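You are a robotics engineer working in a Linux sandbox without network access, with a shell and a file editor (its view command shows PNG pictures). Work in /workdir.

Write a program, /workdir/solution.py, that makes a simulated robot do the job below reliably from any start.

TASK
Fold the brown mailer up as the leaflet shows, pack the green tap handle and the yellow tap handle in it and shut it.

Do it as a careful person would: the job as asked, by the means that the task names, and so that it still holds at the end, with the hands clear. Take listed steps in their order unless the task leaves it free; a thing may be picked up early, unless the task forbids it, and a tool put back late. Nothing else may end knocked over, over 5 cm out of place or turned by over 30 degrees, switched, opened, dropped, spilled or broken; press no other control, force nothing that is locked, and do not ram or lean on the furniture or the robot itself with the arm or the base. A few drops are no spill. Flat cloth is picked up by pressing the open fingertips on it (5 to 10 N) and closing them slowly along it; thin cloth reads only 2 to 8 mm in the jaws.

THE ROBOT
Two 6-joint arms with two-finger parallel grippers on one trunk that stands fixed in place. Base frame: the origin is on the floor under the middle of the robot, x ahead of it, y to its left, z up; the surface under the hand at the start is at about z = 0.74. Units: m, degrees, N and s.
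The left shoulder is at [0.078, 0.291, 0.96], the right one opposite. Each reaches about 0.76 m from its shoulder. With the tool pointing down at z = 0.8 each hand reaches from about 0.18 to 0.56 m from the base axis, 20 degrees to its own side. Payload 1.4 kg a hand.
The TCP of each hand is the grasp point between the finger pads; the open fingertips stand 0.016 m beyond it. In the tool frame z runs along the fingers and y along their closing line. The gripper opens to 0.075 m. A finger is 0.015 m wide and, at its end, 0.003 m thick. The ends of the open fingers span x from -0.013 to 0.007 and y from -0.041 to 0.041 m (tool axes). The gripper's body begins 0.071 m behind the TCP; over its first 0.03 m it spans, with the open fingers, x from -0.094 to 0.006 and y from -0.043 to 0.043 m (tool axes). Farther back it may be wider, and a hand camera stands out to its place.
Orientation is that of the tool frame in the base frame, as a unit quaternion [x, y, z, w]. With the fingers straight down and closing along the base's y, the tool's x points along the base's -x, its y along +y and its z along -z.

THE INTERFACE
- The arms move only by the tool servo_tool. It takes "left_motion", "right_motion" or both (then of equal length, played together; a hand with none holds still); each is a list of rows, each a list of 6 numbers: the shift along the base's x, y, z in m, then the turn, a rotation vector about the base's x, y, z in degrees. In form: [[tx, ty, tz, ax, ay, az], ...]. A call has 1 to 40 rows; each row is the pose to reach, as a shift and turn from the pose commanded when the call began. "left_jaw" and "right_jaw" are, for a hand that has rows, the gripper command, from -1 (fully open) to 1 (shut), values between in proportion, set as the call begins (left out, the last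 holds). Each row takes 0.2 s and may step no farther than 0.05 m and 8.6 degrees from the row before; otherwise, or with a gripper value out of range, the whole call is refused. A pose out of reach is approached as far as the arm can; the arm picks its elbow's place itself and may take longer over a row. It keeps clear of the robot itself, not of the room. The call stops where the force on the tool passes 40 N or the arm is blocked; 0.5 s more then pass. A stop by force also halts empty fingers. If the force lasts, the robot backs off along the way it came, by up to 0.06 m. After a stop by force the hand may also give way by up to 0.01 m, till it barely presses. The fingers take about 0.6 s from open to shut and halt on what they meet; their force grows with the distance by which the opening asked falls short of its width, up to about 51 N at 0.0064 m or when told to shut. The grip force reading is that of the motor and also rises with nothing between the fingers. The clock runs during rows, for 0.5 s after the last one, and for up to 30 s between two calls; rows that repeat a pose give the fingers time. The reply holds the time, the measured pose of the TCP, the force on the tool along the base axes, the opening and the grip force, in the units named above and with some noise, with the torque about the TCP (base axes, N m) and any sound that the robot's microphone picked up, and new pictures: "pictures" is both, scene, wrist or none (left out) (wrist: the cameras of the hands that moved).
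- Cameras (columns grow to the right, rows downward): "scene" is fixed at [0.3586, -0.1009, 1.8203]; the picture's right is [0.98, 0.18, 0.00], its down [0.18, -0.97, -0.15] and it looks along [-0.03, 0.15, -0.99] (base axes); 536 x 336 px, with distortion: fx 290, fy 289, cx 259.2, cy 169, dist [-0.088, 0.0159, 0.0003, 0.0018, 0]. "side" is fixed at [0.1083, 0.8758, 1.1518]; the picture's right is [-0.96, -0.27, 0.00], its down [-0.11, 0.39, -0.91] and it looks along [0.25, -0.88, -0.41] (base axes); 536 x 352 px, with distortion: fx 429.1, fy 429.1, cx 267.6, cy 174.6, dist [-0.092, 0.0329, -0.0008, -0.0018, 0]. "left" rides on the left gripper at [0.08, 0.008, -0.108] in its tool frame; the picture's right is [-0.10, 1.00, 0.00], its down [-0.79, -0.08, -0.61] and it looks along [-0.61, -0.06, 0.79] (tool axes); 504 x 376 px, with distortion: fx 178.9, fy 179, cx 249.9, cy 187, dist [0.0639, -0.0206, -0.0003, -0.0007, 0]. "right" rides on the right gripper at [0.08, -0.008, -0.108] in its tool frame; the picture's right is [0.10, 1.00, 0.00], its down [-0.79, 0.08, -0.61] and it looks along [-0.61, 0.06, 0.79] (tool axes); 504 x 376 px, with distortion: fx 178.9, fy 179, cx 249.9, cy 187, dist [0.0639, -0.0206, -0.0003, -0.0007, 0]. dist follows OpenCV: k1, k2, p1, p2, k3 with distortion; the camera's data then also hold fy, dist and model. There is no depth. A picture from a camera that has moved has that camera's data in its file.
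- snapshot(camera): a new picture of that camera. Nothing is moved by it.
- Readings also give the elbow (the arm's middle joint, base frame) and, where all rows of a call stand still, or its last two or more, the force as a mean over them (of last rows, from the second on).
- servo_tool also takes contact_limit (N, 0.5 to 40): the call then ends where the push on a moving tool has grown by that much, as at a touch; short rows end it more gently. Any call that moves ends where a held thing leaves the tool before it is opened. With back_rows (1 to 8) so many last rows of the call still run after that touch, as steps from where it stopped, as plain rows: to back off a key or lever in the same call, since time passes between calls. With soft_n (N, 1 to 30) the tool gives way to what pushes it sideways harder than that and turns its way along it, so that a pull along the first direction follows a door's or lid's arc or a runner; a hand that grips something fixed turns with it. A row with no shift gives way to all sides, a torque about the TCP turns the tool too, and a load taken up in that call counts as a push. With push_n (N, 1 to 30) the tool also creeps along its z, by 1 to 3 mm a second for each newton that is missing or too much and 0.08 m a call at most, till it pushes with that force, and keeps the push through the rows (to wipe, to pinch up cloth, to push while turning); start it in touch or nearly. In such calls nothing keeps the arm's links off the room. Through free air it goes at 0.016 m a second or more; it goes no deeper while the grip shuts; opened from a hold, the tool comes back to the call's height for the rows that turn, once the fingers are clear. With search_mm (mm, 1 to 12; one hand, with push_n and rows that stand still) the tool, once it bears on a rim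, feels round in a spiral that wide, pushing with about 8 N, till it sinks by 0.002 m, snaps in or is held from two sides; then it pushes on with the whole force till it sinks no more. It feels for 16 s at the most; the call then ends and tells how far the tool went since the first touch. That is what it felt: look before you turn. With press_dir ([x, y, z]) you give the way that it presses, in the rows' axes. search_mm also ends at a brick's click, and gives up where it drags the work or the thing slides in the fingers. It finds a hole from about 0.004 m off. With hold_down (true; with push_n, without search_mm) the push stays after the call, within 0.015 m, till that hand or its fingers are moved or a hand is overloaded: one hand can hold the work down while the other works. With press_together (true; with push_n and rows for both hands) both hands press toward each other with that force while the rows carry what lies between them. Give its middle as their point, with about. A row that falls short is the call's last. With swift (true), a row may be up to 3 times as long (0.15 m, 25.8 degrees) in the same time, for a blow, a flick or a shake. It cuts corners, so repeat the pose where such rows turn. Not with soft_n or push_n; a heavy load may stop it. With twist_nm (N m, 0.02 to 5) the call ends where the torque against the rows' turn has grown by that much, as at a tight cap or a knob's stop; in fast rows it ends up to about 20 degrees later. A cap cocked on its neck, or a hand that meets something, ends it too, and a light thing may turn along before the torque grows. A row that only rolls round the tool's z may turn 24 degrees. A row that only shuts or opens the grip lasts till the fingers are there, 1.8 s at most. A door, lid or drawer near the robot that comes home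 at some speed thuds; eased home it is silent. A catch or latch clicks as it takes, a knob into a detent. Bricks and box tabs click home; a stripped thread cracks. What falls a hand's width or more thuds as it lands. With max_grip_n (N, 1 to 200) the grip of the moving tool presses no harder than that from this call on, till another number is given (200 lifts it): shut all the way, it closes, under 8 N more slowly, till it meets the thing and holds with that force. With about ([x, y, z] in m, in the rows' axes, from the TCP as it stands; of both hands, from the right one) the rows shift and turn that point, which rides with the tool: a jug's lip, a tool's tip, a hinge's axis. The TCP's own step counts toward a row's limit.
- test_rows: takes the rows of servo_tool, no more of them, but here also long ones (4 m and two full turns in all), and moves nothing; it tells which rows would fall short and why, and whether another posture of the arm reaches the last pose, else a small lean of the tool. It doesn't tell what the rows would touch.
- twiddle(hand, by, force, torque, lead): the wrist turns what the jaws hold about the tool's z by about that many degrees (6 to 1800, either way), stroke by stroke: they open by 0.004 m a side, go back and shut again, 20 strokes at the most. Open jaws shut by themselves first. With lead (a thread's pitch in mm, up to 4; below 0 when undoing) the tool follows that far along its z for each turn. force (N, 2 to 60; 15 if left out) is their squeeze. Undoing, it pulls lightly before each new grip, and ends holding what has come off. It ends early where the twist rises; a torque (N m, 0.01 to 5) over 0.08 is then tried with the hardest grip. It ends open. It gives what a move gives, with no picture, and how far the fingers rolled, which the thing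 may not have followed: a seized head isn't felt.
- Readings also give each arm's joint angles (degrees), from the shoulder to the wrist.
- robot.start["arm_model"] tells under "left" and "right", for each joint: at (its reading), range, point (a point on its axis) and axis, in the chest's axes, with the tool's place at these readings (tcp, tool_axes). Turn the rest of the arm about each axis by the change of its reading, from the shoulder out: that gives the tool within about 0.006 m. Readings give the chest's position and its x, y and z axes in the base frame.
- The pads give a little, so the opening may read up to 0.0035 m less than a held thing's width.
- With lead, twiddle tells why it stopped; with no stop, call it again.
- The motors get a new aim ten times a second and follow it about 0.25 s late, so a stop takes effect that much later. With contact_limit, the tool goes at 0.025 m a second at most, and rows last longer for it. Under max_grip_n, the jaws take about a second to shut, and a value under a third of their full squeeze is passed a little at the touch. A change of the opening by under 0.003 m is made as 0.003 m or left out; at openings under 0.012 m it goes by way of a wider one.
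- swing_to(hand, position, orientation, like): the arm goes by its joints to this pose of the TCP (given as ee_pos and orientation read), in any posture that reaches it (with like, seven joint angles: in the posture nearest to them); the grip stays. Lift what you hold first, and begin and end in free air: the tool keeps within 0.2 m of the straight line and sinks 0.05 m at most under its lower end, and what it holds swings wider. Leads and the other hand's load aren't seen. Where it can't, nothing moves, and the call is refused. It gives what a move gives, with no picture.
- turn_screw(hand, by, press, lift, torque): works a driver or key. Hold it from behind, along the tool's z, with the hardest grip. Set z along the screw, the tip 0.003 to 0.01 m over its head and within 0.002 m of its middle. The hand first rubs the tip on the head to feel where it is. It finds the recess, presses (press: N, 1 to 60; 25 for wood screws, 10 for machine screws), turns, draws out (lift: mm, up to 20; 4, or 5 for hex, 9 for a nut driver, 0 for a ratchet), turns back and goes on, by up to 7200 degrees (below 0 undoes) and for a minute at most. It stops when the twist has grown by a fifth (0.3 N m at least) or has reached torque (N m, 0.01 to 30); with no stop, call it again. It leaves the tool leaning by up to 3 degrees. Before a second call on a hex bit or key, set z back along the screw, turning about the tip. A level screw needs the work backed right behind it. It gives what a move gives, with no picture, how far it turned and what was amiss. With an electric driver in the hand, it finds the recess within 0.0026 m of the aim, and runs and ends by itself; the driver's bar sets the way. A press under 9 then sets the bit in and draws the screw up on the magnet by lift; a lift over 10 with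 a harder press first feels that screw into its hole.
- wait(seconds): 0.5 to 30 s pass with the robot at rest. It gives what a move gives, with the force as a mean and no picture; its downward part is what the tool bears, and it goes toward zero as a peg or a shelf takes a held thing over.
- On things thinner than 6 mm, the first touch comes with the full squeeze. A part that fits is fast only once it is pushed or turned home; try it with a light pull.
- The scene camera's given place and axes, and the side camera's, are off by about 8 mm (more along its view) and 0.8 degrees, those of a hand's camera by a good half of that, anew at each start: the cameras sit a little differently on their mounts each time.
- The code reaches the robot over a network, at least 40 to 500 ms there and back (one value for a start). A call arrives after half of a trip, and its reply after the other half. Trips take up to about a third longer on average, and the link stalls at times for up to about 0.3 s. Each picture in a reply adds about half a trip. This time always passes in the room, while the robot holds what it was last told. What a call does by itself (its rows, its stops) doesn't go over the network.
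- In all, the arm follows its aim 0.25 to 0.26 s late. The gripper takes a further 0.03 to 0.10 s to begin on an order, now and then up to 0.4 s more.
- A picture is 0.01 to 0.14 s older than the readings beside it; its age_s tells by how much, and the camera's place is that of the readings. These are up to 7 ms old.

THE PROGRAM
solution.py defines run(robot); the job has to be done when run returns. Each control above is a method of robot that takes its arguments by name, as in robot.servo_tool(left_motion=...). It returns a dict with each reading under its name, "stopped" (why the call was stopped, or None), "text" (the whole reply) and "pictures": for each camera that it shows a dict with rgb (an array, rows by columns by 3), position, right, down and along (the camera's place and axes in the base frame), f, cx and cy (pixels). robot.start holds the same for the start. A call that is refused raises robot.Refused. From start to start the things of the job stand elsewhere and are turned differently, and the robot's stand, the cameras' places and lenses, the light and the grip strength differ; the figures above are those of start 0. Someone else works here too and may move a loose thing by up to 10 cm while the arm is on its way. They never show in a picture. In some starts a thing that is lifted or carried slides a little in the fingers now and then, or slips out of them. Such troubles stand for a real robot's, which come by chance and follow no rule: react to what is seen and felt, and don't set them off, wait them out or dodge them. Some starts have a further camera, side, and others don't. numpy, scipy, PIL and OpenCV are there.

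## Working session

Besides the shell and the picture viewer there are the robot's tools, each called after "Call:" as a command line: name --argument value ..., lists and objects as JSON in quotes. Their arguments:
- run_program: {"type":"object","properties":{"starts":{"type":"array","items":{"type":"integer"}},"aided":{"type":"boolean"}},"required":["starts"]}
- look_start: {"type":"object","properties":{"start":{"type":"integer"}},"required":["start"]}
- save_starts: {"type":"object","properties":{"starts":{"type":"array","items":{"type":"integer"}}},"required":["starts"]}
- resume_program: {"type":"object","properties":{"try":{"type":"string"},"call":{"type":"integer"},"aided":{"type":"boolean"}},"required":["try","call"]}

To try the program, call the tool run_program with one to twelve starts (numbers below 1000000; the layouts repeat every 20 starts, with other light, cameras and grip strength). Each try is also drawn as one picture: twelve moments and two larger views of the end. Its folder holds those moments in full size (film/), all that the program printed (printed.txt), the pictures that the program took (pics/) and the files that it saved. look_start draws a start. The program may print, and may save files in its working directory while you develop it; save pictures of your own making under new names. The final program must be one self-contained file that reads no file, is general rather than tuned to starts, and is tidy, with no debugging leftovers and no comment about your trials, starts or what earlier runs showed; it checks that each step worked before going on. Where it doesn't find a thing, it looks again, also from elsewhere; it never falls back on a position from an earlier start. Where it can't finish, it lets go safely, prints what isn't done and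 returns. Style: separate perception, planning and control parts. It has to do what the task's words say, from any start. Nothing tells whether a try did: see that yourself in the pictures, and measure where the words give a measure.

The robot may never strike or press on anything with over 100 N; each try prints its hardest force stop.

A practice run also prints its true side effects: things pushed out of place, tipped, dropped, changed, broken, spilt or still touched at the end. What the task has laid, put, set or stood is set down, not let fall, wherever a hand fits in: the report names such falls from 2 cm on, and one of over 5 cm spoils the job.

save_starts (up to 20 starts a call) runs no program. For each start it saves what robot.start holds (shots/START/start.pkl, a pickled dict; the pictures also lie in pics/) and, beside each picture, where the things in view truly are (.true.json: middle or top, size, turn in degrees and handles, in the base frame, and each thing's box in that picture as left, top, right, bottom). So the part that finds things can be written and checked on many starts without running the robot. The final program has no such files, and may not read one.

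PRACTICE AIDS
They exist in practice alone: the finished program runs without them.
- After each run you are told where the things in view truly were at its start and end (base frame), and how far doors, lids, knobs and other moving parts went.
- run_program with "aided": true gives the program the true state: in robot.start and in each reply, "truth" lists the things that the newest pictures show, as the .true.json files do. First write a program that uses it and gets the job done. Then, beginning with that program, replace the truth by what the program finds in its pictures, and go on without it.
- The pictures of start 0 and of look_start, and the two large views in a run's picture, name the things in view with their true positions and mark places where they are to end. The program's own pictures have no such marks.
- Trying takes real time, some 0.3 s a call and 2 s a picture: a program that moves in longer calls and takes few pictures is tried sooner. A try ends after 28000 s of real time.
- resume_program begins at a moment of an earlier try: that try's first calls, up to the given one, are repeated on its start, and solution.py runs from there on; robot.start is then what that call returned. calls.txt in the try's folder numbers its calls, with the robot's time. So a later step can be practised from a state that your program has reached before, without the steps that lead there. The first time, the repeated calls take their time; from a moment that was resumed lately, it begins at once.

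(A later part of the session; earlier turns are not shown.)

```bash
cd /workdir; cat src/58_job.py
```

```text
class Job(Bench):
    """The steps of the job."""

    def find_things(self):
        self.rig.move({hand: [aside(hand)] for hand in HANDS}, jaws=dict.fromkeys(HANDS, JAW_SPAN), free=True)
        self.leaflet = None
        self.place = self.search("the mailer", HANDS, lambda view: find_blank(view, (400, 0, 0), (260, 300, 180)), 0.2)

        def leaflet(view):
            view.hide([carry(self.place, points) for points in PANEL_POINTS.values()], 2)
            return find_leaflet(view)

        self.leaflet = self.search("the leaflet", HANDS, leaflet, 0.4)
        for colour in HANDLES:
            place, fit = find_handle(self.look("scene"), colour)
            if fit > 0.25:
                self.handles[colour] = place

    def calibrate(self):
        """Measures the errors of the arms and the cameras by looking at the flat blank."""
        before = self.place
        middle = planar(np.clip(self.place[0, 3], 320, 380), np.clip(self.place[1, 3], -60, 60), 0)
        views = {hand: [] for hand in HANDS}
        for hand in HANDS:
            for look in CALIBRATION_LOOKS:
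                with suppress(Unreachable):
                    self.travel(hand, middle @ MIRROR[hand] @ look @ MIRROR[hand])
                    views[hand].append(self.rig.look(hand))
            self.step_aside(hand)
        scene = self.rig.look("scene")
        after = find_blank(scene, place_of(before), (120, 120, 30))[0]
        if apart(before, after) > 20:
            raise Trouble("the mailer has been moved")
        offsets, mounts, self.place = calibrate_arms(self.rig.arms, views, self.place)
        for hand, arm in self.rig.arms.items():
            arm.chain, arm.mount = arm.chain.corrected(offsets[hand]), mounts[hand]
        self.rig.scene = calibrate_fixed(scene, self.place)
        self.calibrated_at = self.place
        correction = self.place @ inverse(after)
        self.leaflet = correction @ self.leaflet
        self.handles = {colour: correction @ place for colour, place in self.handles.items()}

    def take_bearings(self):
        self.find_things()
        self.calibrate()

    # ---- the handles ----

    def plan_carry(self, colour, goals):
        """A grasp, and the places by which the handle goes from where it lies to the end of one of the goals."""
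        hand, place = HANDLES[colour], self.handles[colour]
        router = self.router(hand, JAW_SPAN, carry(self.leaflet, LEAFLET_POINTS))
        for grasp in handle_grasps():
            for way in sorted((way for goal in goals for way in carrying(place, goal)), key=turning):
                tools = [shifted(place @ grasp, HOVER), place @ grasp] + [stop @ grasp for stop in way]
                if router.allows(self.rig.arms[hand].q, tools + [shifted(tools[-1], HOVER)]):
                    return grasp, way
        return None, None

    def pick(self, colour, goals):
        """Takes hold of a handle, after a last look at it from just above."""
        hand = HANDLES[colour]
        for _ in range(8):
            self.locate(colour)
            grasp, way = self.plan_carry(colour, goals)
            if grasp is None:
                if not self.poke(hand, fetching(hand, self.handles[colour]), 7 * UP, 0 * UP):
                    raise Trouble(f"the {colour} handle is out of reach")
                continue
            tool = self.handles[colour] @ grasp
            if row_count(self.rig.arms[hand].target, shifted(tool, HOVER), 20, 10) == 1:
                break
            self.travel(hand, shifted(tool, HOVER), JAW_SPAN)
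        else:
            raise Trouble(f"the {hand} hand does not get over the {colour} handle")
        self.rig.move({hand: [shifted(tool, 28 * UP)]}, jaws={hand: JAW_SPAN}, free=True)
        self.rig.settle(hand)
        self.rig.move({hand: [tool]}, speed=8)
        self.pinch(hand, f"the {colour} handle", HANDLE_WIDTH - 7, HANDLE_WIDTH + 5)
        return grasp, way

    def regauge(self, colour, grasp):
        """The grasp as the hand's camera shows it: a handle may slide in the fingers."""
        hand = HANDLES[colour]
        held = self.rig.arms[hand].pose @ inverse(grasp)
        view, lying = self.rig.look(hand), planar(*place_of(held))
        view.pose = lying @ inverse(held) @ view.pose
        place, fit = find_handle(view, colour, lying[:3, 3], 90)
        slid = place_of(inverse(lying) @ place)
        return shifted(grasp, (-slid[0], 0, 0)) if fit > 0.33 and abs(slid[2]) < 20 else grasp

    def move_handle(self, colour, goals, release):
        """Carries a handle low over the table, sets it down and lets go by opening the fingers so wide."""
        hand = HANDLES[colour]
        grasp, way = self.pick(colour, goals)
        self.laden.add(hand)
        for stops, speed in ((way[:1], 8), (way[1:12], 20), (way[12:-1], 20), (way[-2:-1], 8)):
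            self.rig.move({hand: [stop @ grasp for stop in stops]}, speed=speed)
            if self.rig.arms[hand].opening < HANDLE_WIDTH / 2:
                raise Trouble(f"the {colour} handle has slipped out of the fingers")
            self.handles[colour] = planar(*place_of(stops[-1]))
            grasp = self.regauge(colour, grasp)
        self.rig.settle(hand)
        self.rig.move({hand: [way[-1] @ grasp]}, speed=8)
        self.rig.grip(hand, release)
        self.laden.remove(hand)
        self.rig.move({hand: [shifted(way[-1] @ grasp, way[-1][:3, :3] @ HOVER)]}, speed=12)
        self.locate(colour)

    def parked(self, colour):
        return colour in self.handles and np.all(
            np.abs(carry(self.handles[colour], HANDLE_POINTS)[:, :2] - berths(HANDLES[colour])[0][-1][:2, 3]) < (110, 45))

    def packed(self, colour):
        return np.all(np.abs(carry(inverse(self.place) @ self.handles[colour], HANDLE_POINTS)[:, :2]) < (64, 100))

    def park_handles(self):
        """Lays the handles beside the room that the folding needs."""
        for colour, hand in HANDLES.items():
            if not self.parked(colour):
                self.move_handle(colour, berths(hand), JAW_SPAN)
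                self.step_aside(hand)
            if not self.parked(colour):
                raise Trouble(f"the {colour} handle is not where it was to be laid")

    def pack_handles(self):
        for colour, hand in HANDLES.items():
            self.survey(hand)
            self.locate(colour)
            if not self.packed(colour):
                self.step_aside(*HANDS)
                self.move_handle(colour, packings(hand, self.place), HANDLE_WIDTH + 7)
                self.survey(hand)
            if not self.packed(colour):
                raise Trouble(f"the {colour} handle is not in the box")

    # ---- moving the mailer ----

    def room_to_leaflet(self):
        """The least x of the leaflet's foot straight ahead of the robot."""
        foot = carry(self.leaflet, LEAFLET_POINTS[LEAFLET_POINTS[:, 2] == 0])
        return foot[np.argsort(np.abs(foot[:, 1]))[:20], 0].min()

    def slide(self, goal, leeway):
        """Slides the mailer to a place straight ahead of the robot, to within so many tolerances."""
        flat = self.folds["back"] < 10
        for _ in range(8):
            if not flat:
                goal[1, 3] = self.place[1, 3]
            error = np.abs((place_of(goal) - place_of(self.place)) / SLIDING_TOLERANCES).max()
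            if error < leeway:
                return
            leeway += 0.25 * (error < 2)
            paths = sliding(self.place, goal, flat)
            for hand, path in paths.items():
                self.travel(hand, shifted(path[0].pose, 70 * UP), 0)
            self.rig.move({hand: [shifted(path[0].pose, 8 * UP)] for hand, path in paths.items()}, free=True)
            self.rig.settle(*HANDS)
            self.rig.move({hand: [path[0].pose, *path[:2]] for hand, path in paths.items()}, speed=4)
            self.rig.follow({hand: path[2:-1] + [Step(path[-2].pose, path[0].push)] * 4 for hand, path in paths.items()},
                            speed=15, most=3, rows=3, gain=(0.8, 0.8, 0))
            self.rig.move({hand: [path[-1], path[-1].pose, shifted(path[-1].pose, 70 * UP)]
                           for hand, path in paths.items()}, speed=12)
            self.place = goal.copy()
            self.look_out("left")
            self.survey("right")
        raise Trouble("the mailer does not follow the fingertips")

    def blank_goal(self):
        """The blank is to lie short of the leaflet and clear of the trunk, with all that is pressed down on the table."""
        room, pressed = self.room_to_leaflet(), 102 if self.folds["back"] < 45 else 56
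        return planar(np.clip(room - BLANK_END - 14, 312, max(338, room - TABLE_DEPTH + pressed)), 0, -2.5)

    def square_blank(self, leeway=1.0):
        self.slide(self.blank_goal(), leeway)

    def nudge_blank(self):
        """Pushes the flat blank toward its goal with one fingertip, which turns it too."""
        edge = self.room_to_leaflet() - TABLE_DEPTH
        things = cKDTree(np.vstack([carry(self.leaflet, LEAFLET_POINTS)]
                                   + [carry(place, HANDLE_POINTS) for place in self.handles.values()]))

        def room(place):
            points = carry(place, BLANK_POINTS)
            return np.array([things.query(points, distance_upper_bound=99)[0].min() - 32, points[:, 0].min() - edge + 45])

        least = np.minimum(room(self.place), 0)
        for points, end in nudges(self.place, self.blank_goal(), lambda place: np.all(room(place) >= least)):
            if points[:, 0].min() > edge + 20 and any(self.poke(hand, points, 0 * UP, -2.5 * UP) for hand in
                                                      sorted(HANDS, key=lambda hand: -SIDE[hand] * points[:, 1].mean())):
                self.place = self.search("the mailer", HANDS, lambda view: find_blank(view, place_of(end), (96, 96, 42)), 0.2)
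                return
        raise Trouble("no fingertip can push the mailer toward its place")

    def lay_blank_out(self):
        """Brings the blank before the robot, lid away. A calibration holds best near where the blank lay for it."""
        for count in range(24):
            if apart(self.place, self.blank_goal()) < (130 if count else 200):
                break
            self.nudge_blank()
        else:
            raise Trouble("the mailer does not come round")
        if apart(self.calibrated_at, self.place) > 200:
            self.calibrate()
        self.square_blank()

    def box_goal(self):
        """With its lid raised, the mailer has room farther from the robot."""
        return planar(min(self.room_to_leaflet() - 168, 426), 0, 0)

    def lead_box(self, hand, place):
        """Slides the box by its near wall."""
        self.hold_wall(hand, "near wall")
        grip = WALL_GRIPS["near wall"][0]
        self.go(hand, [self.local(hand)])
        self.place = place
        self.follow(hand, [shifted(grip, UP)] * 3, speed=8, most=3)
        self.go(hand, [Step(grip, -10 * UP)])

    def bring_back(self):
        """Returns a box that has drifted to where both arms can work at it."""
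        if apart(self.place, self.box_goal()) > 55:
            hand = "left" if self.place[1, 3] > 0 else "right"
            self.step_aside(OTHER[hand])
            self.survey(hand)
            self.lead_box(hand, self.box_goal())
            self.look_out(hand)
            self.survey(OTHER[hand])

    # ---- folding ----

    def flick(self, hand, flap, force):
        """Bends a flat flap up by pushing on its edge with a fingertip, so that it stays a little raised."""
        def nail():
            return carry(self.local(hand, measured=True), (5, FLICK_OPENING / 2, TIP_Z)) - [0, flap.edge, 0]

        self.approach(hand, flap.nail(20, 40), FLICK_OPENING)
        self.go(hand, [flap.nail(8, 12)], free=True)
        self.rig.settle(hand)
        self.go(hand, [flap.nail(8, -2), flap.nail(8, -2, (0, 0, -2))], speed=3)
        bite, arc = flap.flick(nail()[2], force)
        self.go(hand, bite, speed=3)
        self.go(hand, arc, speed=3)
        _, beyond, z = nail()
        self.go(hand, [flap.nail(beyond + 3, z + 2), flap.nail(10, z + 8)], speed=8)

    def scoop(self, hand, flap, what):
        """Gets the lower finger under a raised flap and pinches it."""
        far, near, level, under = flap.scooping(*flap.rim(hand, self.folds))
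        self.approach(hand, far, flap.opening)
        self.go(hand, [near], speed=15, free=True)
        self.rig.settle(hand)
        self.go(hand, [level], speed=4, free=True)
        self.rig.settle(hand)
        self.go(hand, [under, flap.grasp], speed=4)
        self.pinch(hand, what)

    def crease_walls(self):
        """Swings the blank up by a wing, first at the front wall's crease and then at the back wall's."""
        worker, holder = "right", "left"
        self.square_blank(leeway=3.2)
        self.hold(holder, "lid")
        self.survey(worker)
        if self.folds["right wing"] < 10:
            self.flick(worker, WING, 12)
            self.survey(worker, {"right wing": 22})
            self.require("right wing", 8)
        self.scoop(worker, WING, "a wing")
        self.survey(holder, {"right wing": 40})
        if self.folds["front"] < 12:
            self.hold(holder, "front wall")
            grasp = self.local(worker)
            self.go(worker, swinging(grasp, FRONT_X, range(5, 71, 5), 1.5) + swinging(grasp, FRONT_X, range(65, 29, -5)),
                    speed=12)
            self.let_go(holder)
            self.go(worker, swinging(grasp, FRONT_X, range(25, -1, -5)), speed=12)
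            self.survey(holder, {"front": 28})
            self.require("front", 12)
        self.hold(holder, "floor's front")
        self.survey()
        grasp = self.local(worker)
        self.go(worker, swinging(grasp, BACK_X, range(5, 71, 5), 2.2) + swinging(grasp, BACK_X, range(65, 31, -5)),
                speed=8)
        self.rig.grip(worker, 40)
        self.withdraw(worker, back=55)
        self.survey(worker, {"back": 27, "lid": 0, "right wing": 27})
        self.require("back", 12)

    def raise_back_wall(self):
        """Bends the back wall far over, so that it springs back to upright. The holder bends the lid away."""
        worker, holder = "right", "left"
        self.square_blank(leeway=3.2)
        self.hold(holder, "floor's front")
        under, up, down, over, back = back_wall_moves(np.clip(self.folds["back"] + 0.65 * self.folds["lid"] - 2, 18, 30))
        self.approach(worker, under[0], 0)
        self.go(worker, under, speed=15)
        self.go(worker, up, speed=12)
        self.go(worker, down, speed=8)
        self.follow(worker, over)
        (out, _, spin), point, _, _ = HOLDS["floor's front"]
        for lean in (2, -12):
            self.go(holder, [touching((out, lean, spin), np.array([*point, CARD]), force=14)], spin=3)
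        self.go(worker, back, speed=6)
        self.withdraw(worker, (15, 10, 0), (22, 80, 10), speed=10)
        self.look_out(holder)
        self.survey(worker, {"back": 78, "lid": -40})
        self.require("back", 62)

    def raise_front_wall(self):
        worker, holder = "right", "left"
        self.slide(self.box_goal(), leeway=1.0)
        self.hold(holder, "floor's back")
        self.survey(worker)
        behind, over, back = front_wall_moves(self.folds["front"])
        self.approach(worker, shifted(behind.pose, (0, 30, 70)), 0)
        self.go(worker, [behind], free=True)
        self.follow(worker, over)
        self.go(worker, back, speed=8)
        self.withdraw(worker, (0, 10, 50))
        self.look_out(holder)
        self.survey(worker, {"front": 78})
        self.require("front", 62)

    def fold_ears(self, wall):
        for worker in ("right", "left"):
            ear = f"{worker} {wall} ear"
            if self.folds[ear] < 70:
                self.look_out(worker)
                self.hold(OTHER[worker], "floor's side")
                self.survey(worker)
                behind, fold, back = ear_moves(wall, self.folds[wall])
                self.approach(worker, shifted(behind.pose, (0, 35, 10)), 0)
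                self.rig.settle(worker)
                self.go(worker, [behind], speed=12, free=True)
                self.follow(worker, fold, speed=6, most=2, rows=3)
                self.go(worker, back, speed=8)
                self.withdraw(worker, (0, 50, 25))
                self.survey(worker, {ear: 87, wall: self.folds[wall] - 3})
                self.require(ear, 70)

    def fold_back_ears(self):
        self.square_blank(leeway=3.2)
        self.fold_ears("back")

    def fold_front_ears(self):
        self.slide(self.box_goal(), leeway=3.2)
        self.fold_ears("front")

    def raise_side(self, hand, force):
        """Bends a side's outer wall up, so that it stays half raised. The force is that on the flap's edge."""
        top, outer = f"{hand} top", f"{hand} outer"
        if SIDE_FLAP.rim(hand, self.folds)[1] < 12:
            self.flick(hand, SIDE_FLAP, force)
            self.survey(hand, {top: 25, f"{hand} inner": 2})
            self.require(top, 8)
        self.scoop(hand, SIDE_FLAP, "a side wall")
        self.go(hand, SIDE_FLAP.raising(), speed=10)
        self.rig.grip(hand, 40)
        self.withdraw(hand, (0, 50, 0), back=45)
        self.survey(hand, {outer: 36, top: 27})
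        self.require(outer, 25)

    def press_ears(self, hand):
        """Presses on the ears on the hand's side and draws them together, until the front and back walls stand
        just short of upright: only then does a side wall fit between them and over the ears."""
        walls = np.array([self.folds["front"], self.folds["back"]])
        opening, above = on_ears(*walls, clear=60)
        self.approach(hand, above, opening)
        self.go(hand, [on_ears(*walls, clear=12)[1]], free=True)
        self.rig.settle(hand)
        self.go(hand, [on_ears(*walls, 2)[1], on_ears(*walls, 10)[1]], speed=3)
        self.holds[hand] = "ears"
        aims = np.linspace(walls, (89, 89), 5)[1:]
        for _ in range(5):
            for aim in aims:
                opening, step = on_ears(*aim, 15)
                self.go(hand, [step], opening, speed=3, spin=3)
            self.survey(None, {"front": 87, "back": 87})
            short = 88.3 - np.array([self.folds["front"], self.folds["back"]])
            if np.abs(short).max() < 2:
                break
            aims = [np.clip(aim + np.clip(0.55 * short + 0.45 * short.mean(), -6, 6), 76, 101)]
        self.require("front", 85, 91.3)
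        self.require("back", 85, 91.3)

    def fold_top(self, hand, keys):
        """Presses the top of an upright side wall over. A fingertip that comes too low slides off, and is set higher.
        Tells by how much."""
        (wide, touch), (wider, press) = keys
        for higher in (0, 6, 12):
            self.go(hand, [raised(touch, higher)], wide, speed=6)
            self.follow(hand, [raised(touch, higher)] * 3, most=4, rows=1, gain=(0.8, 0, 0.8))
            self.go(hand, [raised(press, higher)], wider, speed=6)
            _, inward, sunk = carry(self.local(hand), TIP) - carry(self.local(hand, measured=True), TIP)
            if sunk - inward < 11:
                return higher
            self.go(hand, [shifted(touch.pose, (0, 10, -8)), shifted(touch.pose, (0, 8, higher + 6))], wide, speed=6)
        raise Trouble(f"the top of the {hand} wall does not fold")

    def roll_side(self, hand):
        """Pushes the outer wall up, rolls the inner wall over the ears and presses its tab home."""
        arm, clicks, keys = self.rig.arms[hand], self.rig.clicks, list(SIDE_FLAP.rolling())
        behind = SIDE_FLAP.behind(35, clear=6)
        self.approach(hand, shifted(behind.pose, (0, 50, 10)), 0)
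        self.rig.settle(hand)
        self.go(hand, [behind] + [SIDE_FLAP.behind(angle, 2) for angle in range(44, 93, 8)]
                + [SIDE_FLAP.behind(87, 1, height=59)], speed=8)
        higher = self.fold_top(hand, keys[:2])
        for number, (opening, step) in enumerate(keys[2:]):
            self.go(hand, [raised(step, higher / (number + 1))], opening, speed=6)
            if number > 2 and abs(arm.miss[1]) > 12:
                raise Trouble(f"the {hand} wall does not roll over")
        for _ in range(4):
            self.go(hand, [SIDE_FLAP.astride(10, 28)], 0, speed=6, max_grip_n=200)
            self.rig.grip(hand, 0)
            if arm.opening < 10:
                tool = self.local(hand, measured=True)
                self.go(hand, [tool, Step(tool, -14 * UP)])
                self.rig.grip(hand, 0, max_grip_n=6)
                self.go(hand, [Step(tool, -14 * UP)])
                self.go(hand, [self.local(hand, measured=True)])
            if self.rig.clicks > clicks:
                break
            self.rig.grip(hand, arm.opening + 5)
        else:
            raise Trouble(f"the tab of the {hand} wall does not click home")
        self.rig.grip(hand, 0, max_grip_n=200)
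        self.go(hand, [Step(self.local(hand), -10 * UP)])
        self.holds[hand] = "side wall"
        self.locked |= {name for name in BOX if name.startswith((hand, *(("front", "back") if self.locked else ())))}
        self.folds.update({name: BOX[name] for name in self.locked})

    def roll_first_side(self):
        worker, holder = "left", "right"
        self.bring_back()
        if self.folds["left outer"] < 25:
            self.hold(holder, "floor's side")
            self.raise_side(worker, 8)
        self.look_out(worker)
        self.survey(holder)
        self.press_ears(holder)
        self.roll_side(worker)
        self.let_go(holder)

    def roll_second_side(self):
        worker, holder = "right", "left"
        self.bring_back()
        self.hold_wall(holder, "side wall")
        self.survey(worker)
        if self.folds["right outer"] < 25:
            self.raise_side(worker, 11)
        self.roll_side(worker)
        self.let_go(worker)
        self.look_out(holder)

    # ---- shutting ----

    def fold_tuck(self):
        worker, holder = "left", "right"
        self.look_out(worker)
        self.survey(holder)
        self.lead_box(holder, lid_work(holder))
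        self.survey(worker)
        hook, grasp, fold = tuck_moves(self.folds["lid"])
        self.approach(worker, shifted(hook[0], (-5, 55, 15)), 50)
        self.rig.settle(worker)
        self.go(worker, hook, speed=10)
        self.go(worker, [grasp], 0, speed=10)
        self.pinch(worker, "the tuck flap")
        self.go(worker, fold, speed=10)
        self.rig.grip(worker, 40)
        self.withdraw(worker, back=60)
        self.survey(worker, {"lid": -14, "tuck": 52})
        self.require("tuck", 35)

    def fold_wing(self, hand):
        """Pushes a wing round and squeezes it flat on the lid, so that it springs back to a right angle."""
        lid = self.folds["lid"]
        self.approach(hand, drawn_back(behind_wing(lid, 0, clear=14).pose, 38), WING_OPENING)
        self.rig.settle(hand)
        self.go(hand, [behind_wing(lid, 0, clear=14), behind_wing(lid, 0)], speed=10)
        arm, harder = self.rig.arms[hand], 0.0
        for angle in range(10, 146, 9):
            self.go(hand, [wing_push(lid, angle, harder, 0.8)], speed=5)
            harder = np.clip(harder + 0.15 * arm.miss @ unit(arm.push), -0.7, 2.0)
        for opening, depth in ((34, 8), (18, 4), (0, 3)):
            self.go(hand, [round_wing(depth)], opening, speed=6)
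        self.pinch(hand, "a folded wing", 4.0, 9.0)
        self.go(hand, [behind_wing(0, 140)], WING_OPENING, speed=8)
        self.go(hand, [behind_wing(0, angle, clear=3) for angle in range(130, 69, -10)], speed=10)
        self.withdraw(hand, back=40)
        self.survey(hand, {f"{hand} wing": 97, "lid": -1})
        self.require(f"{hand} wing", 86)

    def fold_wings(self):
        for worker in HANDS:
            holder = OTHER[worker]
            if self.folds[f"{worker} wing"] < 86:
                if holder not in self.holds:
                    self.survey(worker)
                    self.lead_box(holder, lid_work(holder))
                    self.survey()
                self.fold_wing(worker)

    def back_box(self, hand):
        """Sets the fingertips against the back wall."""
        self.approach(hand, shifted(backstop(clear=16).pose, (0, 60, 10)), 0)
        self.go(hand, [backstop(clear=12)], speed=15)
        self.rig.settle(hand)
        self.go(hand, [backstop(clear=-5)], speed=4)
        self.holds[hand] = "back wall"
        self.survey()

    def lead_tuck_in(self, worker, holder):
        """Brings the lid half down, bends the tuck flap until it will pass behind the front wall, and leads it in."""
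        stop, rest = self.local(holder), (self.folds["lid"], self.folds["tuck"])
        self.approach(worker, on_flap(*rest, clear=28), 60)
        self.go(worker, [on_flap(*rest, clear=10)], speed=12, free=True, max_grip_n=9)
        self.rig.settle(worker)
        self.follow(worker, [on_flap(*key) for key in between([(*rest, 0.3), (43, rest[1] + 17, 1.2)], 6)],
                    speed=6, most=2, rows=3)
        self.survey(None, {"lid": 43, "tuck": 63})
        self.require("lid", 32, 58)
        for key in CLASP_KEYS:
            opening, step = clasping(*key)
            paths = {worker: [self.world(worker, step)],
                     holder: [self.world(holder, Step(stop, (-max(step.push[0] - 1, 0), 0, 0)))]}
            self.rig.move(paths, speed=5, jaws={worker: opening})
            self.rig.follow({hand: path * 2 for hand, path in paths.items()}, most=3, rows=1)
        self.follow(worker, [clasping(angle, *key[1:])[1] for angle in (49, 51, 53, 55, 57, 59, 61, 63, 64, 64)], most=4)
        self.survey(None, {"lid": 64, "tuck": 110})
        self.require("lid", 60)
        self.rig.move({worker: [Step(self.rig.arms[worker].target, -3 * UP)], holder: [self.world(holder, stop)]})

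    def shut_lid(self):
        """One hand backs the box while the other leads the tuck flap in and presses the lid down."""
        worker, holder = "right", "left"
        if self.folds["lid"] < 10:
            self.fold_wings()
            self.lead_box(holder, planar(362, 0, 0))
            self.let_go(holder)
            self.survey(worker)
        if self.folds["lid"] < 60:
            self.back_box(holder)
            self.lead_tuck_in(worker, holder)
        else:
            self.approach(worker, shifted(on_lid(self.folds["lid"], -12, 0, 60).pose, 30 * UP), 60)
        for key in PRESS_KEYS:
            if key[0] > min(self.folds["lid"] - 4, 90):
                self.go(worker, [on_lid(*key)], key[3], speed=4)
        self.withdraw(worker, (0, 0, 80), speed=8)
        self.rig.grip(worker, JAW_SPAN, max_grip_n=200)
        self.let_go(holder)
        self.survey(worker, {"lid": 90, "tuck": 88})
        self.require("lid", 84)
        self.require("tuck", 75)
        self.step_aside(*HANDS)


STEPS = [("find the things and calibrate the arms", Job.take_bearings),
         ("lay the handles aside", Job.park_handles), ("square the blank up", Job.lay_blank_out),
         ("crease the front and back walls", Job.crease_walls), ("raise the back wall", Job.raise_back_wall),
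         ("fold its ears in", Job.fold_back_ears), ("raise the front wall", Job.raise_front_wall),
         ("fold its ears in", Job.fold_front_ears),
         ("roll the left wall in", Job.roll_first_side), ("roll the right wall in", Job.roll_second_side),
         ("pack the handles", Job.pack_handles), ("fold the tuck flap", Job.fold_tuck),
         ("fold the wings", Job.fold_wings), ("shut the lid", Job.shut_lid)]

TRIES = 6


def persist(job, what, step):
    """Does a step. After a mishap the hands let go, and it is taken up again from what the pictures show."""
    mishaps = (Trouble, job.rig.robot.Refused, ValueError)
    for attempt in range(1, TRIES + 1):
        try:
            if attempt > 1 and job.calibrated_at is not None:
                job.take_stock()
            step(job)
            return True
        except mishaps as trouble:
            print(f"Try {attempt} to {what}: {trouble}.")
            with suppress(*mishaps):
                job.release()
    return False


def run(robot):
    job = Job(Rig(robot))
    for number, (what, step) in enumerate(STEPS):
        if not persist(job, what, step):
            print("Not done: " + "; ".join(what for what, _ in STEPS[number:]) + ".")
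            return
    print("The mailer is folded, packed and shut.")
```

```bash
cd /workdir; cat src/50_control.py src/55_bench.py
```

```text
# ======================================================================================
# Control
# ======================================================================================

FRICTION_LAG = np.array([0.48, 0.5, 0.6, 0.85, 0.85, 0.85])
LAG_PER_TORQUE = np.array([0.1, 0.125, 0.09, 0.25, 1.2, 0.0]) / 1000
UNBORNE_WEIGHT = 0.03
JOINT_STIFFNESS = np.array([70.0, 70.0, 70.0, 20.0, 20.0, 10.0]) * 1000
ROW_SHIFT, ROW_TURN, MOST_ROWS = 48.0, 8.3, 40


def read_pose(reply, hand):
    x, y, z, w = unit(reply[f"{hand}_orientation"])
    v = np.array([x, y, z])
    matrix = (w * w - v @ v) * np.eye(3) + 2 * np.outer(v, v) + 2 * w * np.cross(np.eye(3), v)
    return pose(matrix, np.array(reply[f"{hand}_ee_pos"]) * 1000)


class Arm:
    """One arm: its readings, its errors as far as they are known, and what it was last told."""

    def __init__(self, name, start):
        self.name = name
        chest = pose(np.array(start["chest axes"]).T, np.array(start["chest position"]) * 1000)
        self.chain = self.nominal = Chain(start["arm_model"][name], chest)
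        self.mount = self.given_mount = inverse(read_pose(start, name)) @ camera_pose(start["pictures"][name])
        self.lags = np.array([FRICTION_LAG, FRICTION_LAG])
        self.read(start)
        self.give_in()

    def read(self, reply):
        coarse = np.array(reply[f"{self.name}_joint angles"])[JOINTS]
        fine = self.nominal.solve(read_pose(reply, self.name), coarse)
        self.q = coarse if fine is None or np.abs(fine - coarse).max() > 1 else fine
        self.opening = reply[f"{self.name}_gripper_width"] * 1000
        self.force = np.array(reply[f"{self.name}_wrist_force"])

    def give_in(self):
        """The robot has taken the measured pose as its command."""
        self.aim, self.goal, self.push = self.q.copy(), self.q.copy(), np.zeros(3)

    @property
    def pose(self):
        return self.chain.forward(self.q)

    @property
    def target(self):
        return self.chain.forward(self.goal)

    @property
    def parts(self):
        return arm_parts(self.chain, self.q, self.opening)

    @property
    def miss(self):
        """From where the fingertips are to where they are meant to be."""
        return carry(self.target, TIP) - carry(self.pose, TIP)

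    def trace(self, steps):
        """Joint readings that put the true tool at each step's pose."""
        goals = [self.goal]
        for step in steps:
            goals.append(self.chain.reach(step.pose, goals[-1], LEEWAY))
            if goals[-1] is None:
                raise Unreachable(f"the {self.name} arm cannot reach a pose that it needs")
        return np.array(goals[1:])

    def bend(self, q, push):
        """How far the soft joints must be commanded beyond their place to push with this force,
        and by how much more their friction then makes them trail."""
        torque, weight = self.chain.jacobian(q, TIP)[1][:3].T @ push, self.chain.weight(q)
        return (np.degrees((torque - UNBORNE_WEIGHT * weight) / JOINT_STIFFNESS),
                LAG_PER_TORQUE * np.abs(torque - weight))

    def push_for(self, shift):
        """The force with which the soft joints resist this shift of the fingertips."""
        jacobian = self.chain.jacobian(self.q, TIP)[1][:3]
        return np.linalg.solve(jacobian / JOINT_STIFFNESS @ jacobian.T, shift)

    def lead(self, goals, steps, linger):
        """Commands for the rows: ahead of the goal by the friction's lag while a joint moves."""
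        aims, bend = [], self.bend(self.goal, self.push)[0]
        was = self.goal if np.any(self.push) else self.q
        for goal, step in zip(goals, steps):
            before, (bend, lag) = bend, self.bend(goal, step.push)
            way = np.clip((goal - was) / 0.04 + np.clip((bend - before) / 0.1, -1, 1), -1, 1)
            aims.append(goal + bend + way * (lag + np.where(way > 0, *self.lags)))
            was = goal
        aims += [aims[-1]] * linger + [was + bend]
        limits = self.chain.limits
        return np.clip([self.kept_off(aim) for aim in aims], limits[:, 0] + 0.3, limits[:, 1] - 0.3), way

    def kept_off(self, aim):
        """The command, moved ahead if it lies in the space that the robot keeps free before its trunk."""
        short = 4.0 - trunk_gap(self.nominal, aim)
        moved = self.nominal.solve(shifted(self.nominal.forward(aim), (short, 0, 0)), aim) if short > 0 else None
        return aim if moved is None else moved

    def learn(self, way):
        """After a move through free air, what is left of each joint's error is a lag misjudged."""
        for j in np.flatnonzero(np.abs(way) == 1):
            row = 0 if way[j] > 0 else 1
            self.lags[row, j] += 0.5 * np.clip((self.goal[j] - self.q[j]) * way[j], -0.4, 0.4)


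class Rig:
    """Both arms and the cameras."""

    def __init__(self, robot):
        self.robot = robot
        self.reply = robot.start
        self.clicks = 0
        self.adrift = set()
        self.scene = camera_pose(robot.start["pictures"]["scene"])
        self.casts = {camera: colour_cast(picture["rgb"]) for camera, picture in robot.start["pictures"].items()}
        self.arms = {hand: Arm(hand, robot.start) for hand in HANDS}

    def call(self, control, **arguments):
        self.reply = getattr(self.robot, control)(**arguments)
        self.clicks += "click" in self.reply["text"]
        for arm in self.arms.values():
            arm.read(self.reply)
        return self.reply

    def look(self, camera):
        """A new picture, with what the arms cover left out of account."""
        view = View(camera, self.robot.snapshot(camera=camera)["pictures"][camera], self.casts[camera])
        if camera in self.arms:
            arm = self.arms[camera]
            joints = arm.nominal.solve(view.given @ inverse(arm.given_mount), arm.q)
            view.joints = arm.q if joints is None else joints
            view.opening, view.pose = arm.opening, arm.chain.forward(view.joints) @ arm.mount
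        else:
            view.pose = self.scene
        view.hide([part for arm in self.arms.values() for part in arm.parts])
        return view

    def move(self, paths, speed=30.0, spin=6.0, jaws=None, linger=1, free=False, **options):
        """Takes the hands along their paths of steps together; speed and spin are for one row."""
        steps = {hand: subdivide(Step(self.arms[hand].target, self.arms[hand].push), path, speed, spin)
                 for hand, path in paths.items()}
        count = max(map(len, steps.values()))
        aims, goals, ways = {}, {}, {}
        for hand, own in steps.items():
            arm = self.arms[hand]
            goals[hand] = arm.trace(own)
            aims[hand], ways[hand] = arm.lead(goals[hand], own, linger + count - len(own))
        for hand, opening in (jaws or {}).items():
            options[f"{hand}_jaw"] = float(np.clip(1 - 2 * opening / JAW_SPAN, -1, 1))
        self.play(aims, options)
        for hand, own in steps.items():
            arm = self.arms[hand]
            arm.goal, arm.push = goals[hand][-1], own[-1].push
            if free:
                arm.learn(ways[hand])

    def paced(self, rows):
        """The rows, with more between them wherever one step would be too long."""
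        last, out = {hand: self.arms[hand].aim for hand in rows[0]}, []
        for row in rows:
            parts = max(row_count(*map(self.arms[hand].nominal.forward, (last[hand], row[hand])),
                                  ROW_SHIFT, ROW_TURN, (0, 0, 0)) for hand in row)
            out += [{hand: last[hand] + (row[hand] - last[hand]) * (k + 1) / parts for hand in row}
                    for k in range(parts)]
            last = row
        return out

    def play(self, aims, options):
        """Sends joint commands as rows. A stop because card has slid off the fingers is no trouble."""
        rows = [dict(zip(aims, row)) for row in zip(*aims.values())]
        while rows:
            rows = self.paced(rows)
            chunk, rows = rows[:MOST_ROWS], rows[MOST_ROWS:]
            for hand in chunk[0]:
                arm = self.arms[hand]
                origin = arm.nominal.forward(arm.aim)
                options[f"{hand}_motion"] = [
                    [*(t[:3, 3] - origin[:3, 3]) / 1000, *rotation_vector(t[:3, :3] @ origin[:3, :3].T)]
                    for t in (arm.nominal.forward(row[hand]) for row in chunk)]
                arm.aim = chunk[-1][hand]
            reply = self.call("servo_tool", **options)
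            if "left the tool" in (reply["stopped"] or ""):
                held = {hand: arm.aim for hand, arm in self.arms.items()}
                rows = [{**held, **row} for row in chunk[int(re.search(r"row (\d+)", reply["stopped"])[1]) - 1:] + rows]
                for arm in self.arms.values():
                    arm.aim = arm.q.copy()
            elif reply["stopped"] or "out of reach" in reply["text"]:
                for hand in HANDS if reply["stopped"] else chunk[0]:
                    self.arms[hand].give_in()
                    self.adrift.add(hand)
                raise Trouble(f"a move ended early: {reply['stopped'] or 'out of reach'}")

    def anchor(self, hand):
        """After a move that ended early, makes sure of a free hand's command by giving it anew."""
        if hand in self.adrift:
            arm = self.arms[hand]
            arm.give_in()
            self.call("swing_to", hand=hand, position=self.reply[f"{hand}_ee_pos"],
                      orientation=self.reply[f"{hand}_orientation"], like=self.reply[f"{hand}_joint angles"])
            self.adrift.remove(hand)

    def follow(self, paths, speed=5.0, most=8.0, rows=2, gain=(0.8, 0.8, 0.8)):
        """Takes hands along paths against a load, pushing harder, up to a limit, wherever they fall behind."""
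        steps = {hand: subdivide(Step(self.arms[hand].target, self.arms[hand].push), path, speed, 6.0)
                 for hand, path in paths.items()}
        extra = {hand: np.zeros(3) for hand in paths}
        for first in range(0, max(map(len, steps.values())), rows):
            self.move({hand: [Step(step.pose, step.push + extra[hand]) for step in own[first:first + rows]]
                       for hand, own in steps.items() if first < len(own)})
            for hand in paths:
                extra[hand] += gain * self.arms[hand].push_for(self.arms[hand].miss * np.sign(gain))
                extra[hand] *= min(1.0, most / (np.linalg.norm(extra[hand]) + 1e-9))

    def settle(self, *hands, within=0.7):
        """Nudges hands that are in free air until they are where they are meant to be."""
        for _ in range(3):
            off = [hand for hand in hands if np.linalg.norm(self.arms[hand].miss) > within]
            if not off:
                return
            self.move({hand: [Step(self.arms[hand].target)] for hand in off}, linger=2, free=True)

    def grip(self, hand, opening, **options):
        """Opens or shuts the fingers while the arm holds still."""
        self.call("servo_tool", **{f"{hand}_motion": [[0.0] * 6] * 2,
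                                   f"{hand}_jaw": float(np.clip(1 - 2 * opening / JAW_SPAN, -1, 1))}, **options)


class Bench:
    """The hands at the table: what is known of the things on it, and moves in the mailer's frame."""

    def __init__(self, rig):
        self.rig = rig
        self.place = self.leaflet = self.calibrated_at = None
        self.folds = {name: 0.0 for name in PANELS if name != "floor"}
        self.locked = set()
        self.handles = {}
        self.holds = {}
        self.laden = set()

    def world(self, hand, step):
        step, frame = as_step(step), self.place @ MIRROR[hand]
        return Step(frame @ step.pose @ MIRROR[hand], frame[:3, :3] @ step.push)

    def local(self, hand, measured=False):
        """Where a hand is meant to be, or is, in the frame of its moves."""
        arm = self.rig.arms[hand]
        return MIRROR[hand] @ inverse(self.place) @ (arm.pose if measured else arm.target) @ MIRROR[hand]

    def go(self, hand, path, opening=None, **options):
        self.rig.move({hand: [self.world(hand, step) for step in path]},
                      jaws=None if opening is None else {hand: opening}, **options)

    def follow(self, hand, path, **options):
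        self.rig.follow({hand: [self.world(hand, step) for step in path]}, **options)

    def withdraw(self, hand, *shifts, back=0.0, speed=15.0):
        """Stops pushing, draws the tool back along its fingers and then shifts it."""
        tool = self.local(hand)
        self.go(hand, [tool, drawn_back(tool, back)] + [shifted(drawn_back(tool, back), s) for s in shifts], speed=speed)

    def obstacles(self):
        things = [(self.place, mailer_points(self.folds)), (self.leaflet, LEAFLET_POINTS), (np.eye(4), [UP])]
        things += [(place, HANDLE_POINTS) for place in self.handles.values()]
        return np.vstack([carry(place, points) for place, points in things if place is not None])

    def router(self, hand, opening, things):
        arm = self.rig.arms[hand]
        return Router(arm.chain, SIDE[hand], max(arm.opening, opening), things,
                      np.vstack(self.rig.arms[OTHER[hand]].parts))

    def travel(self, hand, tool, opening=None):
        """Takes a hand through free air to a pose in the base frame."""
        self.let_go(hand)
        arm = self.rig.arms[hand]
        if opening in (None, JAW_SPAN) and arm.opening > 70 and row_count(arm.target, tool, 10, 3) == 1:
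            return
        path = self.router(hand, opening or 0.0, self.obstacles()).plan(arm.goal, tool)
        self.rig.move({hand: path}, speed=40, spin=8, jaws=None if opening is None else {hand: opening}, free=True)

    def approach(self, hand, step, opening=None):
        self.travel(hand, self.world(hand, step).pose, opening)

    def step_aside(self, *hands):
        for hand in hands:
            self.travel(hand, aside(hand), JAW_SPAN)

    def look(self, camera):
        """A picture, with the arms and the leaflet left out of account."""
        view = self.rig.look(camera)
        if self.leaflet is not None:
            view.hide([carry(self.leaflet, LEAFLET_POINTS)], 6)
        return view

    def search(self, what, hands, finder, least):
        """What a finder makes out with this least fit, in pictures from more and more places."""
        place, fit = finder(self.look("scene"))
        for hand in hands:
            for viewpoint in searching(hand):
                if fit < least:
                    self.travel(hand, viewpoint, JAW_SPAN)
                    place, fit = finder(self.look(hand))
        if fit < least:
            raise Trouble(f"{what} is nowhere to be seen")
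        return place

    def locate(self, colour):
        """Finds a handle, first with its own hand's camera near where it was and then anywhere."""
        hand, fit = HANDLES[colour], 0.0
        if colour in self.handles:
            place, fit = find_handle(self.look(hand), colour, self.handles[colour][:3, 3])
        if fit < 0.33:
            place = self.search(f"the {colour} handle", [hand], lambda view: find_handle(view, colour), 0.33)
        self.handles[colour] = place

    def look_out(self, hand):
        self.travel(hand, lookout(hand, self.place), JAW_SPAN)

    def measure(self, views, doubtful):
        place, folds, fit = track(views, self.place, self.folds, doubtful, self.locked)
        if fit < 50:
            raise Trouble("the pictures do not show the mailer as it should be")
        self.place, self.folds = place, folds

    def survey(self, looker=None, expected=None):
        """Measures the mailer's place and folds anew. A free hand may go to where it sees it well."""
        self.folds.update(expected or {})
        if looker:
            self.look_out(looker)
        self.measure([self.rig.look(camera) for camera in ("scene", *HANDS)], list(expected or {}))

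    def take_stock(self):
        """Measures the mailer with all of its folds in doubt."""
        self.look_out("left")
        self.survey("right", self.folds)

    def poke(self, hand, points, lift, push):
        """Feels for the table with shut fingers and goes along points on it, so much higher or with such a push.
        Tells whether the arm reaches them."""
        arm = self.rig.arms[hand]
        self.step_aside(OTHER[hand])
        router = Router(arm.chain, SIDE[hand], 0, carry(self.leaflet, LEAFLET_POINTS), UP[None])
        tools = next((way for way in poking(hand, points) if router.allows(
            arm.q, [shifted(way[0], 50 * UP)] + [shifted(tool, 5 * UP) for tool in way], 18)), None)
        if tools is None:
            return False
        self.travel(hand, shifted(tools[0], 50 * UP), 0)
        self.rig.settle(hand)
        for height in range(24, -37, -4):
            self.rig.move({hand: [shifted(tools[0], height * UP)]}, speed=8)
            if arm.miss[2] < -7:
                break
        tools = [shifted(tool, (height - arm.miss[2]) * UP + lift) for tool in tools]
        self.rig.follow({hand: [Step(tool, push) for tool in tools]}, speed=10, most=2, rows=3, gain=(0.8, 0.8, 0))
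        self.rig.move({hand: [tools[-1], shifted(tools[-1], 50 * UP)]}, speed=12)
        self.step_aside(hand)
        return True

    def hold(self, hand, spot):
        """Presses the mailer on the table with a hand's fingertips."""
        if self.holds.get(hand) == spot:
            return
        lean, point, force, opening = HOLDS[spot]
        point = np.array([*point, CARD])
        self.approach(hand, touching(lean, point, clear=70), opening)
        self.go(hand, [touching(lean, point, clear=9)], free=True)
        self.rig.settle(hand)
        self.go(hand, [touching(lean, point), touching(lean, point, force=force)], speed=3)
        self.holds[hand] = spot

    def hold_wall(self, hand, wall):
        """Pinches a wall of the box and presses it on the table."""
        if self.holds.get(hand) == wall:
            return
        grip, thickest = WALL_GRIPS[wall]
        self.approach(hand, shifted(grip, (-15, 0, 50)), 36)
        self.go(hand, [shifted(grip, 26 * UP)], free=True)
        self.rig.settle(hand)
        self.go(hand, [grip], speed=10)
        self.pinch(hand, f"the {wall}", 1.0, thickest)
        self.go(hand, [Step(grip, -10 * UP)])
        self.holds[hand] = wall

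    def let_go(self, hand):
        spot = self.holds.pop(hand, None)
        if spot in WALL_GRIPS:
            self.go(hand, [self.local(hand)])
            self.rig.grip(hand, 30)
            self.withdraw(hand, (0, 0, 26), (-18, 0, 60))
        elif spot == "back wall":
            self.withdraw(hand, (15, 10, 0), (15, 70, 20))
        elif spot == "lid":
            self.withdraw(hand, back=80)
        elif spot:
            self.withdraw(hand, (0, 0, 65))

    def pinch(self, hand, what, thinnest=1.0, thickest=4.5):
        self.rig.grip(hand, 0)
        if not thinnest < self.rig.arms[hand].opening < thickest:
            raise Trouble(f"the {hand} fingers did not get hold of {what}")

    def require(self, fold, low, high=180.0):
        if not low < self.folds[fold] < high:
            raise Trouble(f"the crease of the {fold} stands at {self.folds[fold]:.0f} degrees")

    def release(self):
        """Gets both hands off whatever they are at."""
        for hand in sorted(HANDS, key=self.holds.__contains__):
            arm = self.rig.arms[hand]
            if hand in self.holds:
                self.let_go(hand)
            elif arm.pose[2, 3] < TABLE_Z + 190:
                self.rig.move({hand: [arm.pose]})
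                if hand in self.laden and arm.opening > HANDLE_WIDTH / 2:
                    self.rig.move({hand: [shifted(arm.pose, (TABLE_Z + 5 - carry(arm.pose, TIP)[2]) * UP)]}, speed=8)
                self.laden.discard(hand)
                self.rig.grip(hand, arm.opening + 20 * (arm.opening > 1), max_grip_n=200)
                self.rig.move({hand: [drawn_back(arm.target, 60)]}, speed=10)
            self.rig.anchor(hand)
        self.step_aside(*HANDS)
```

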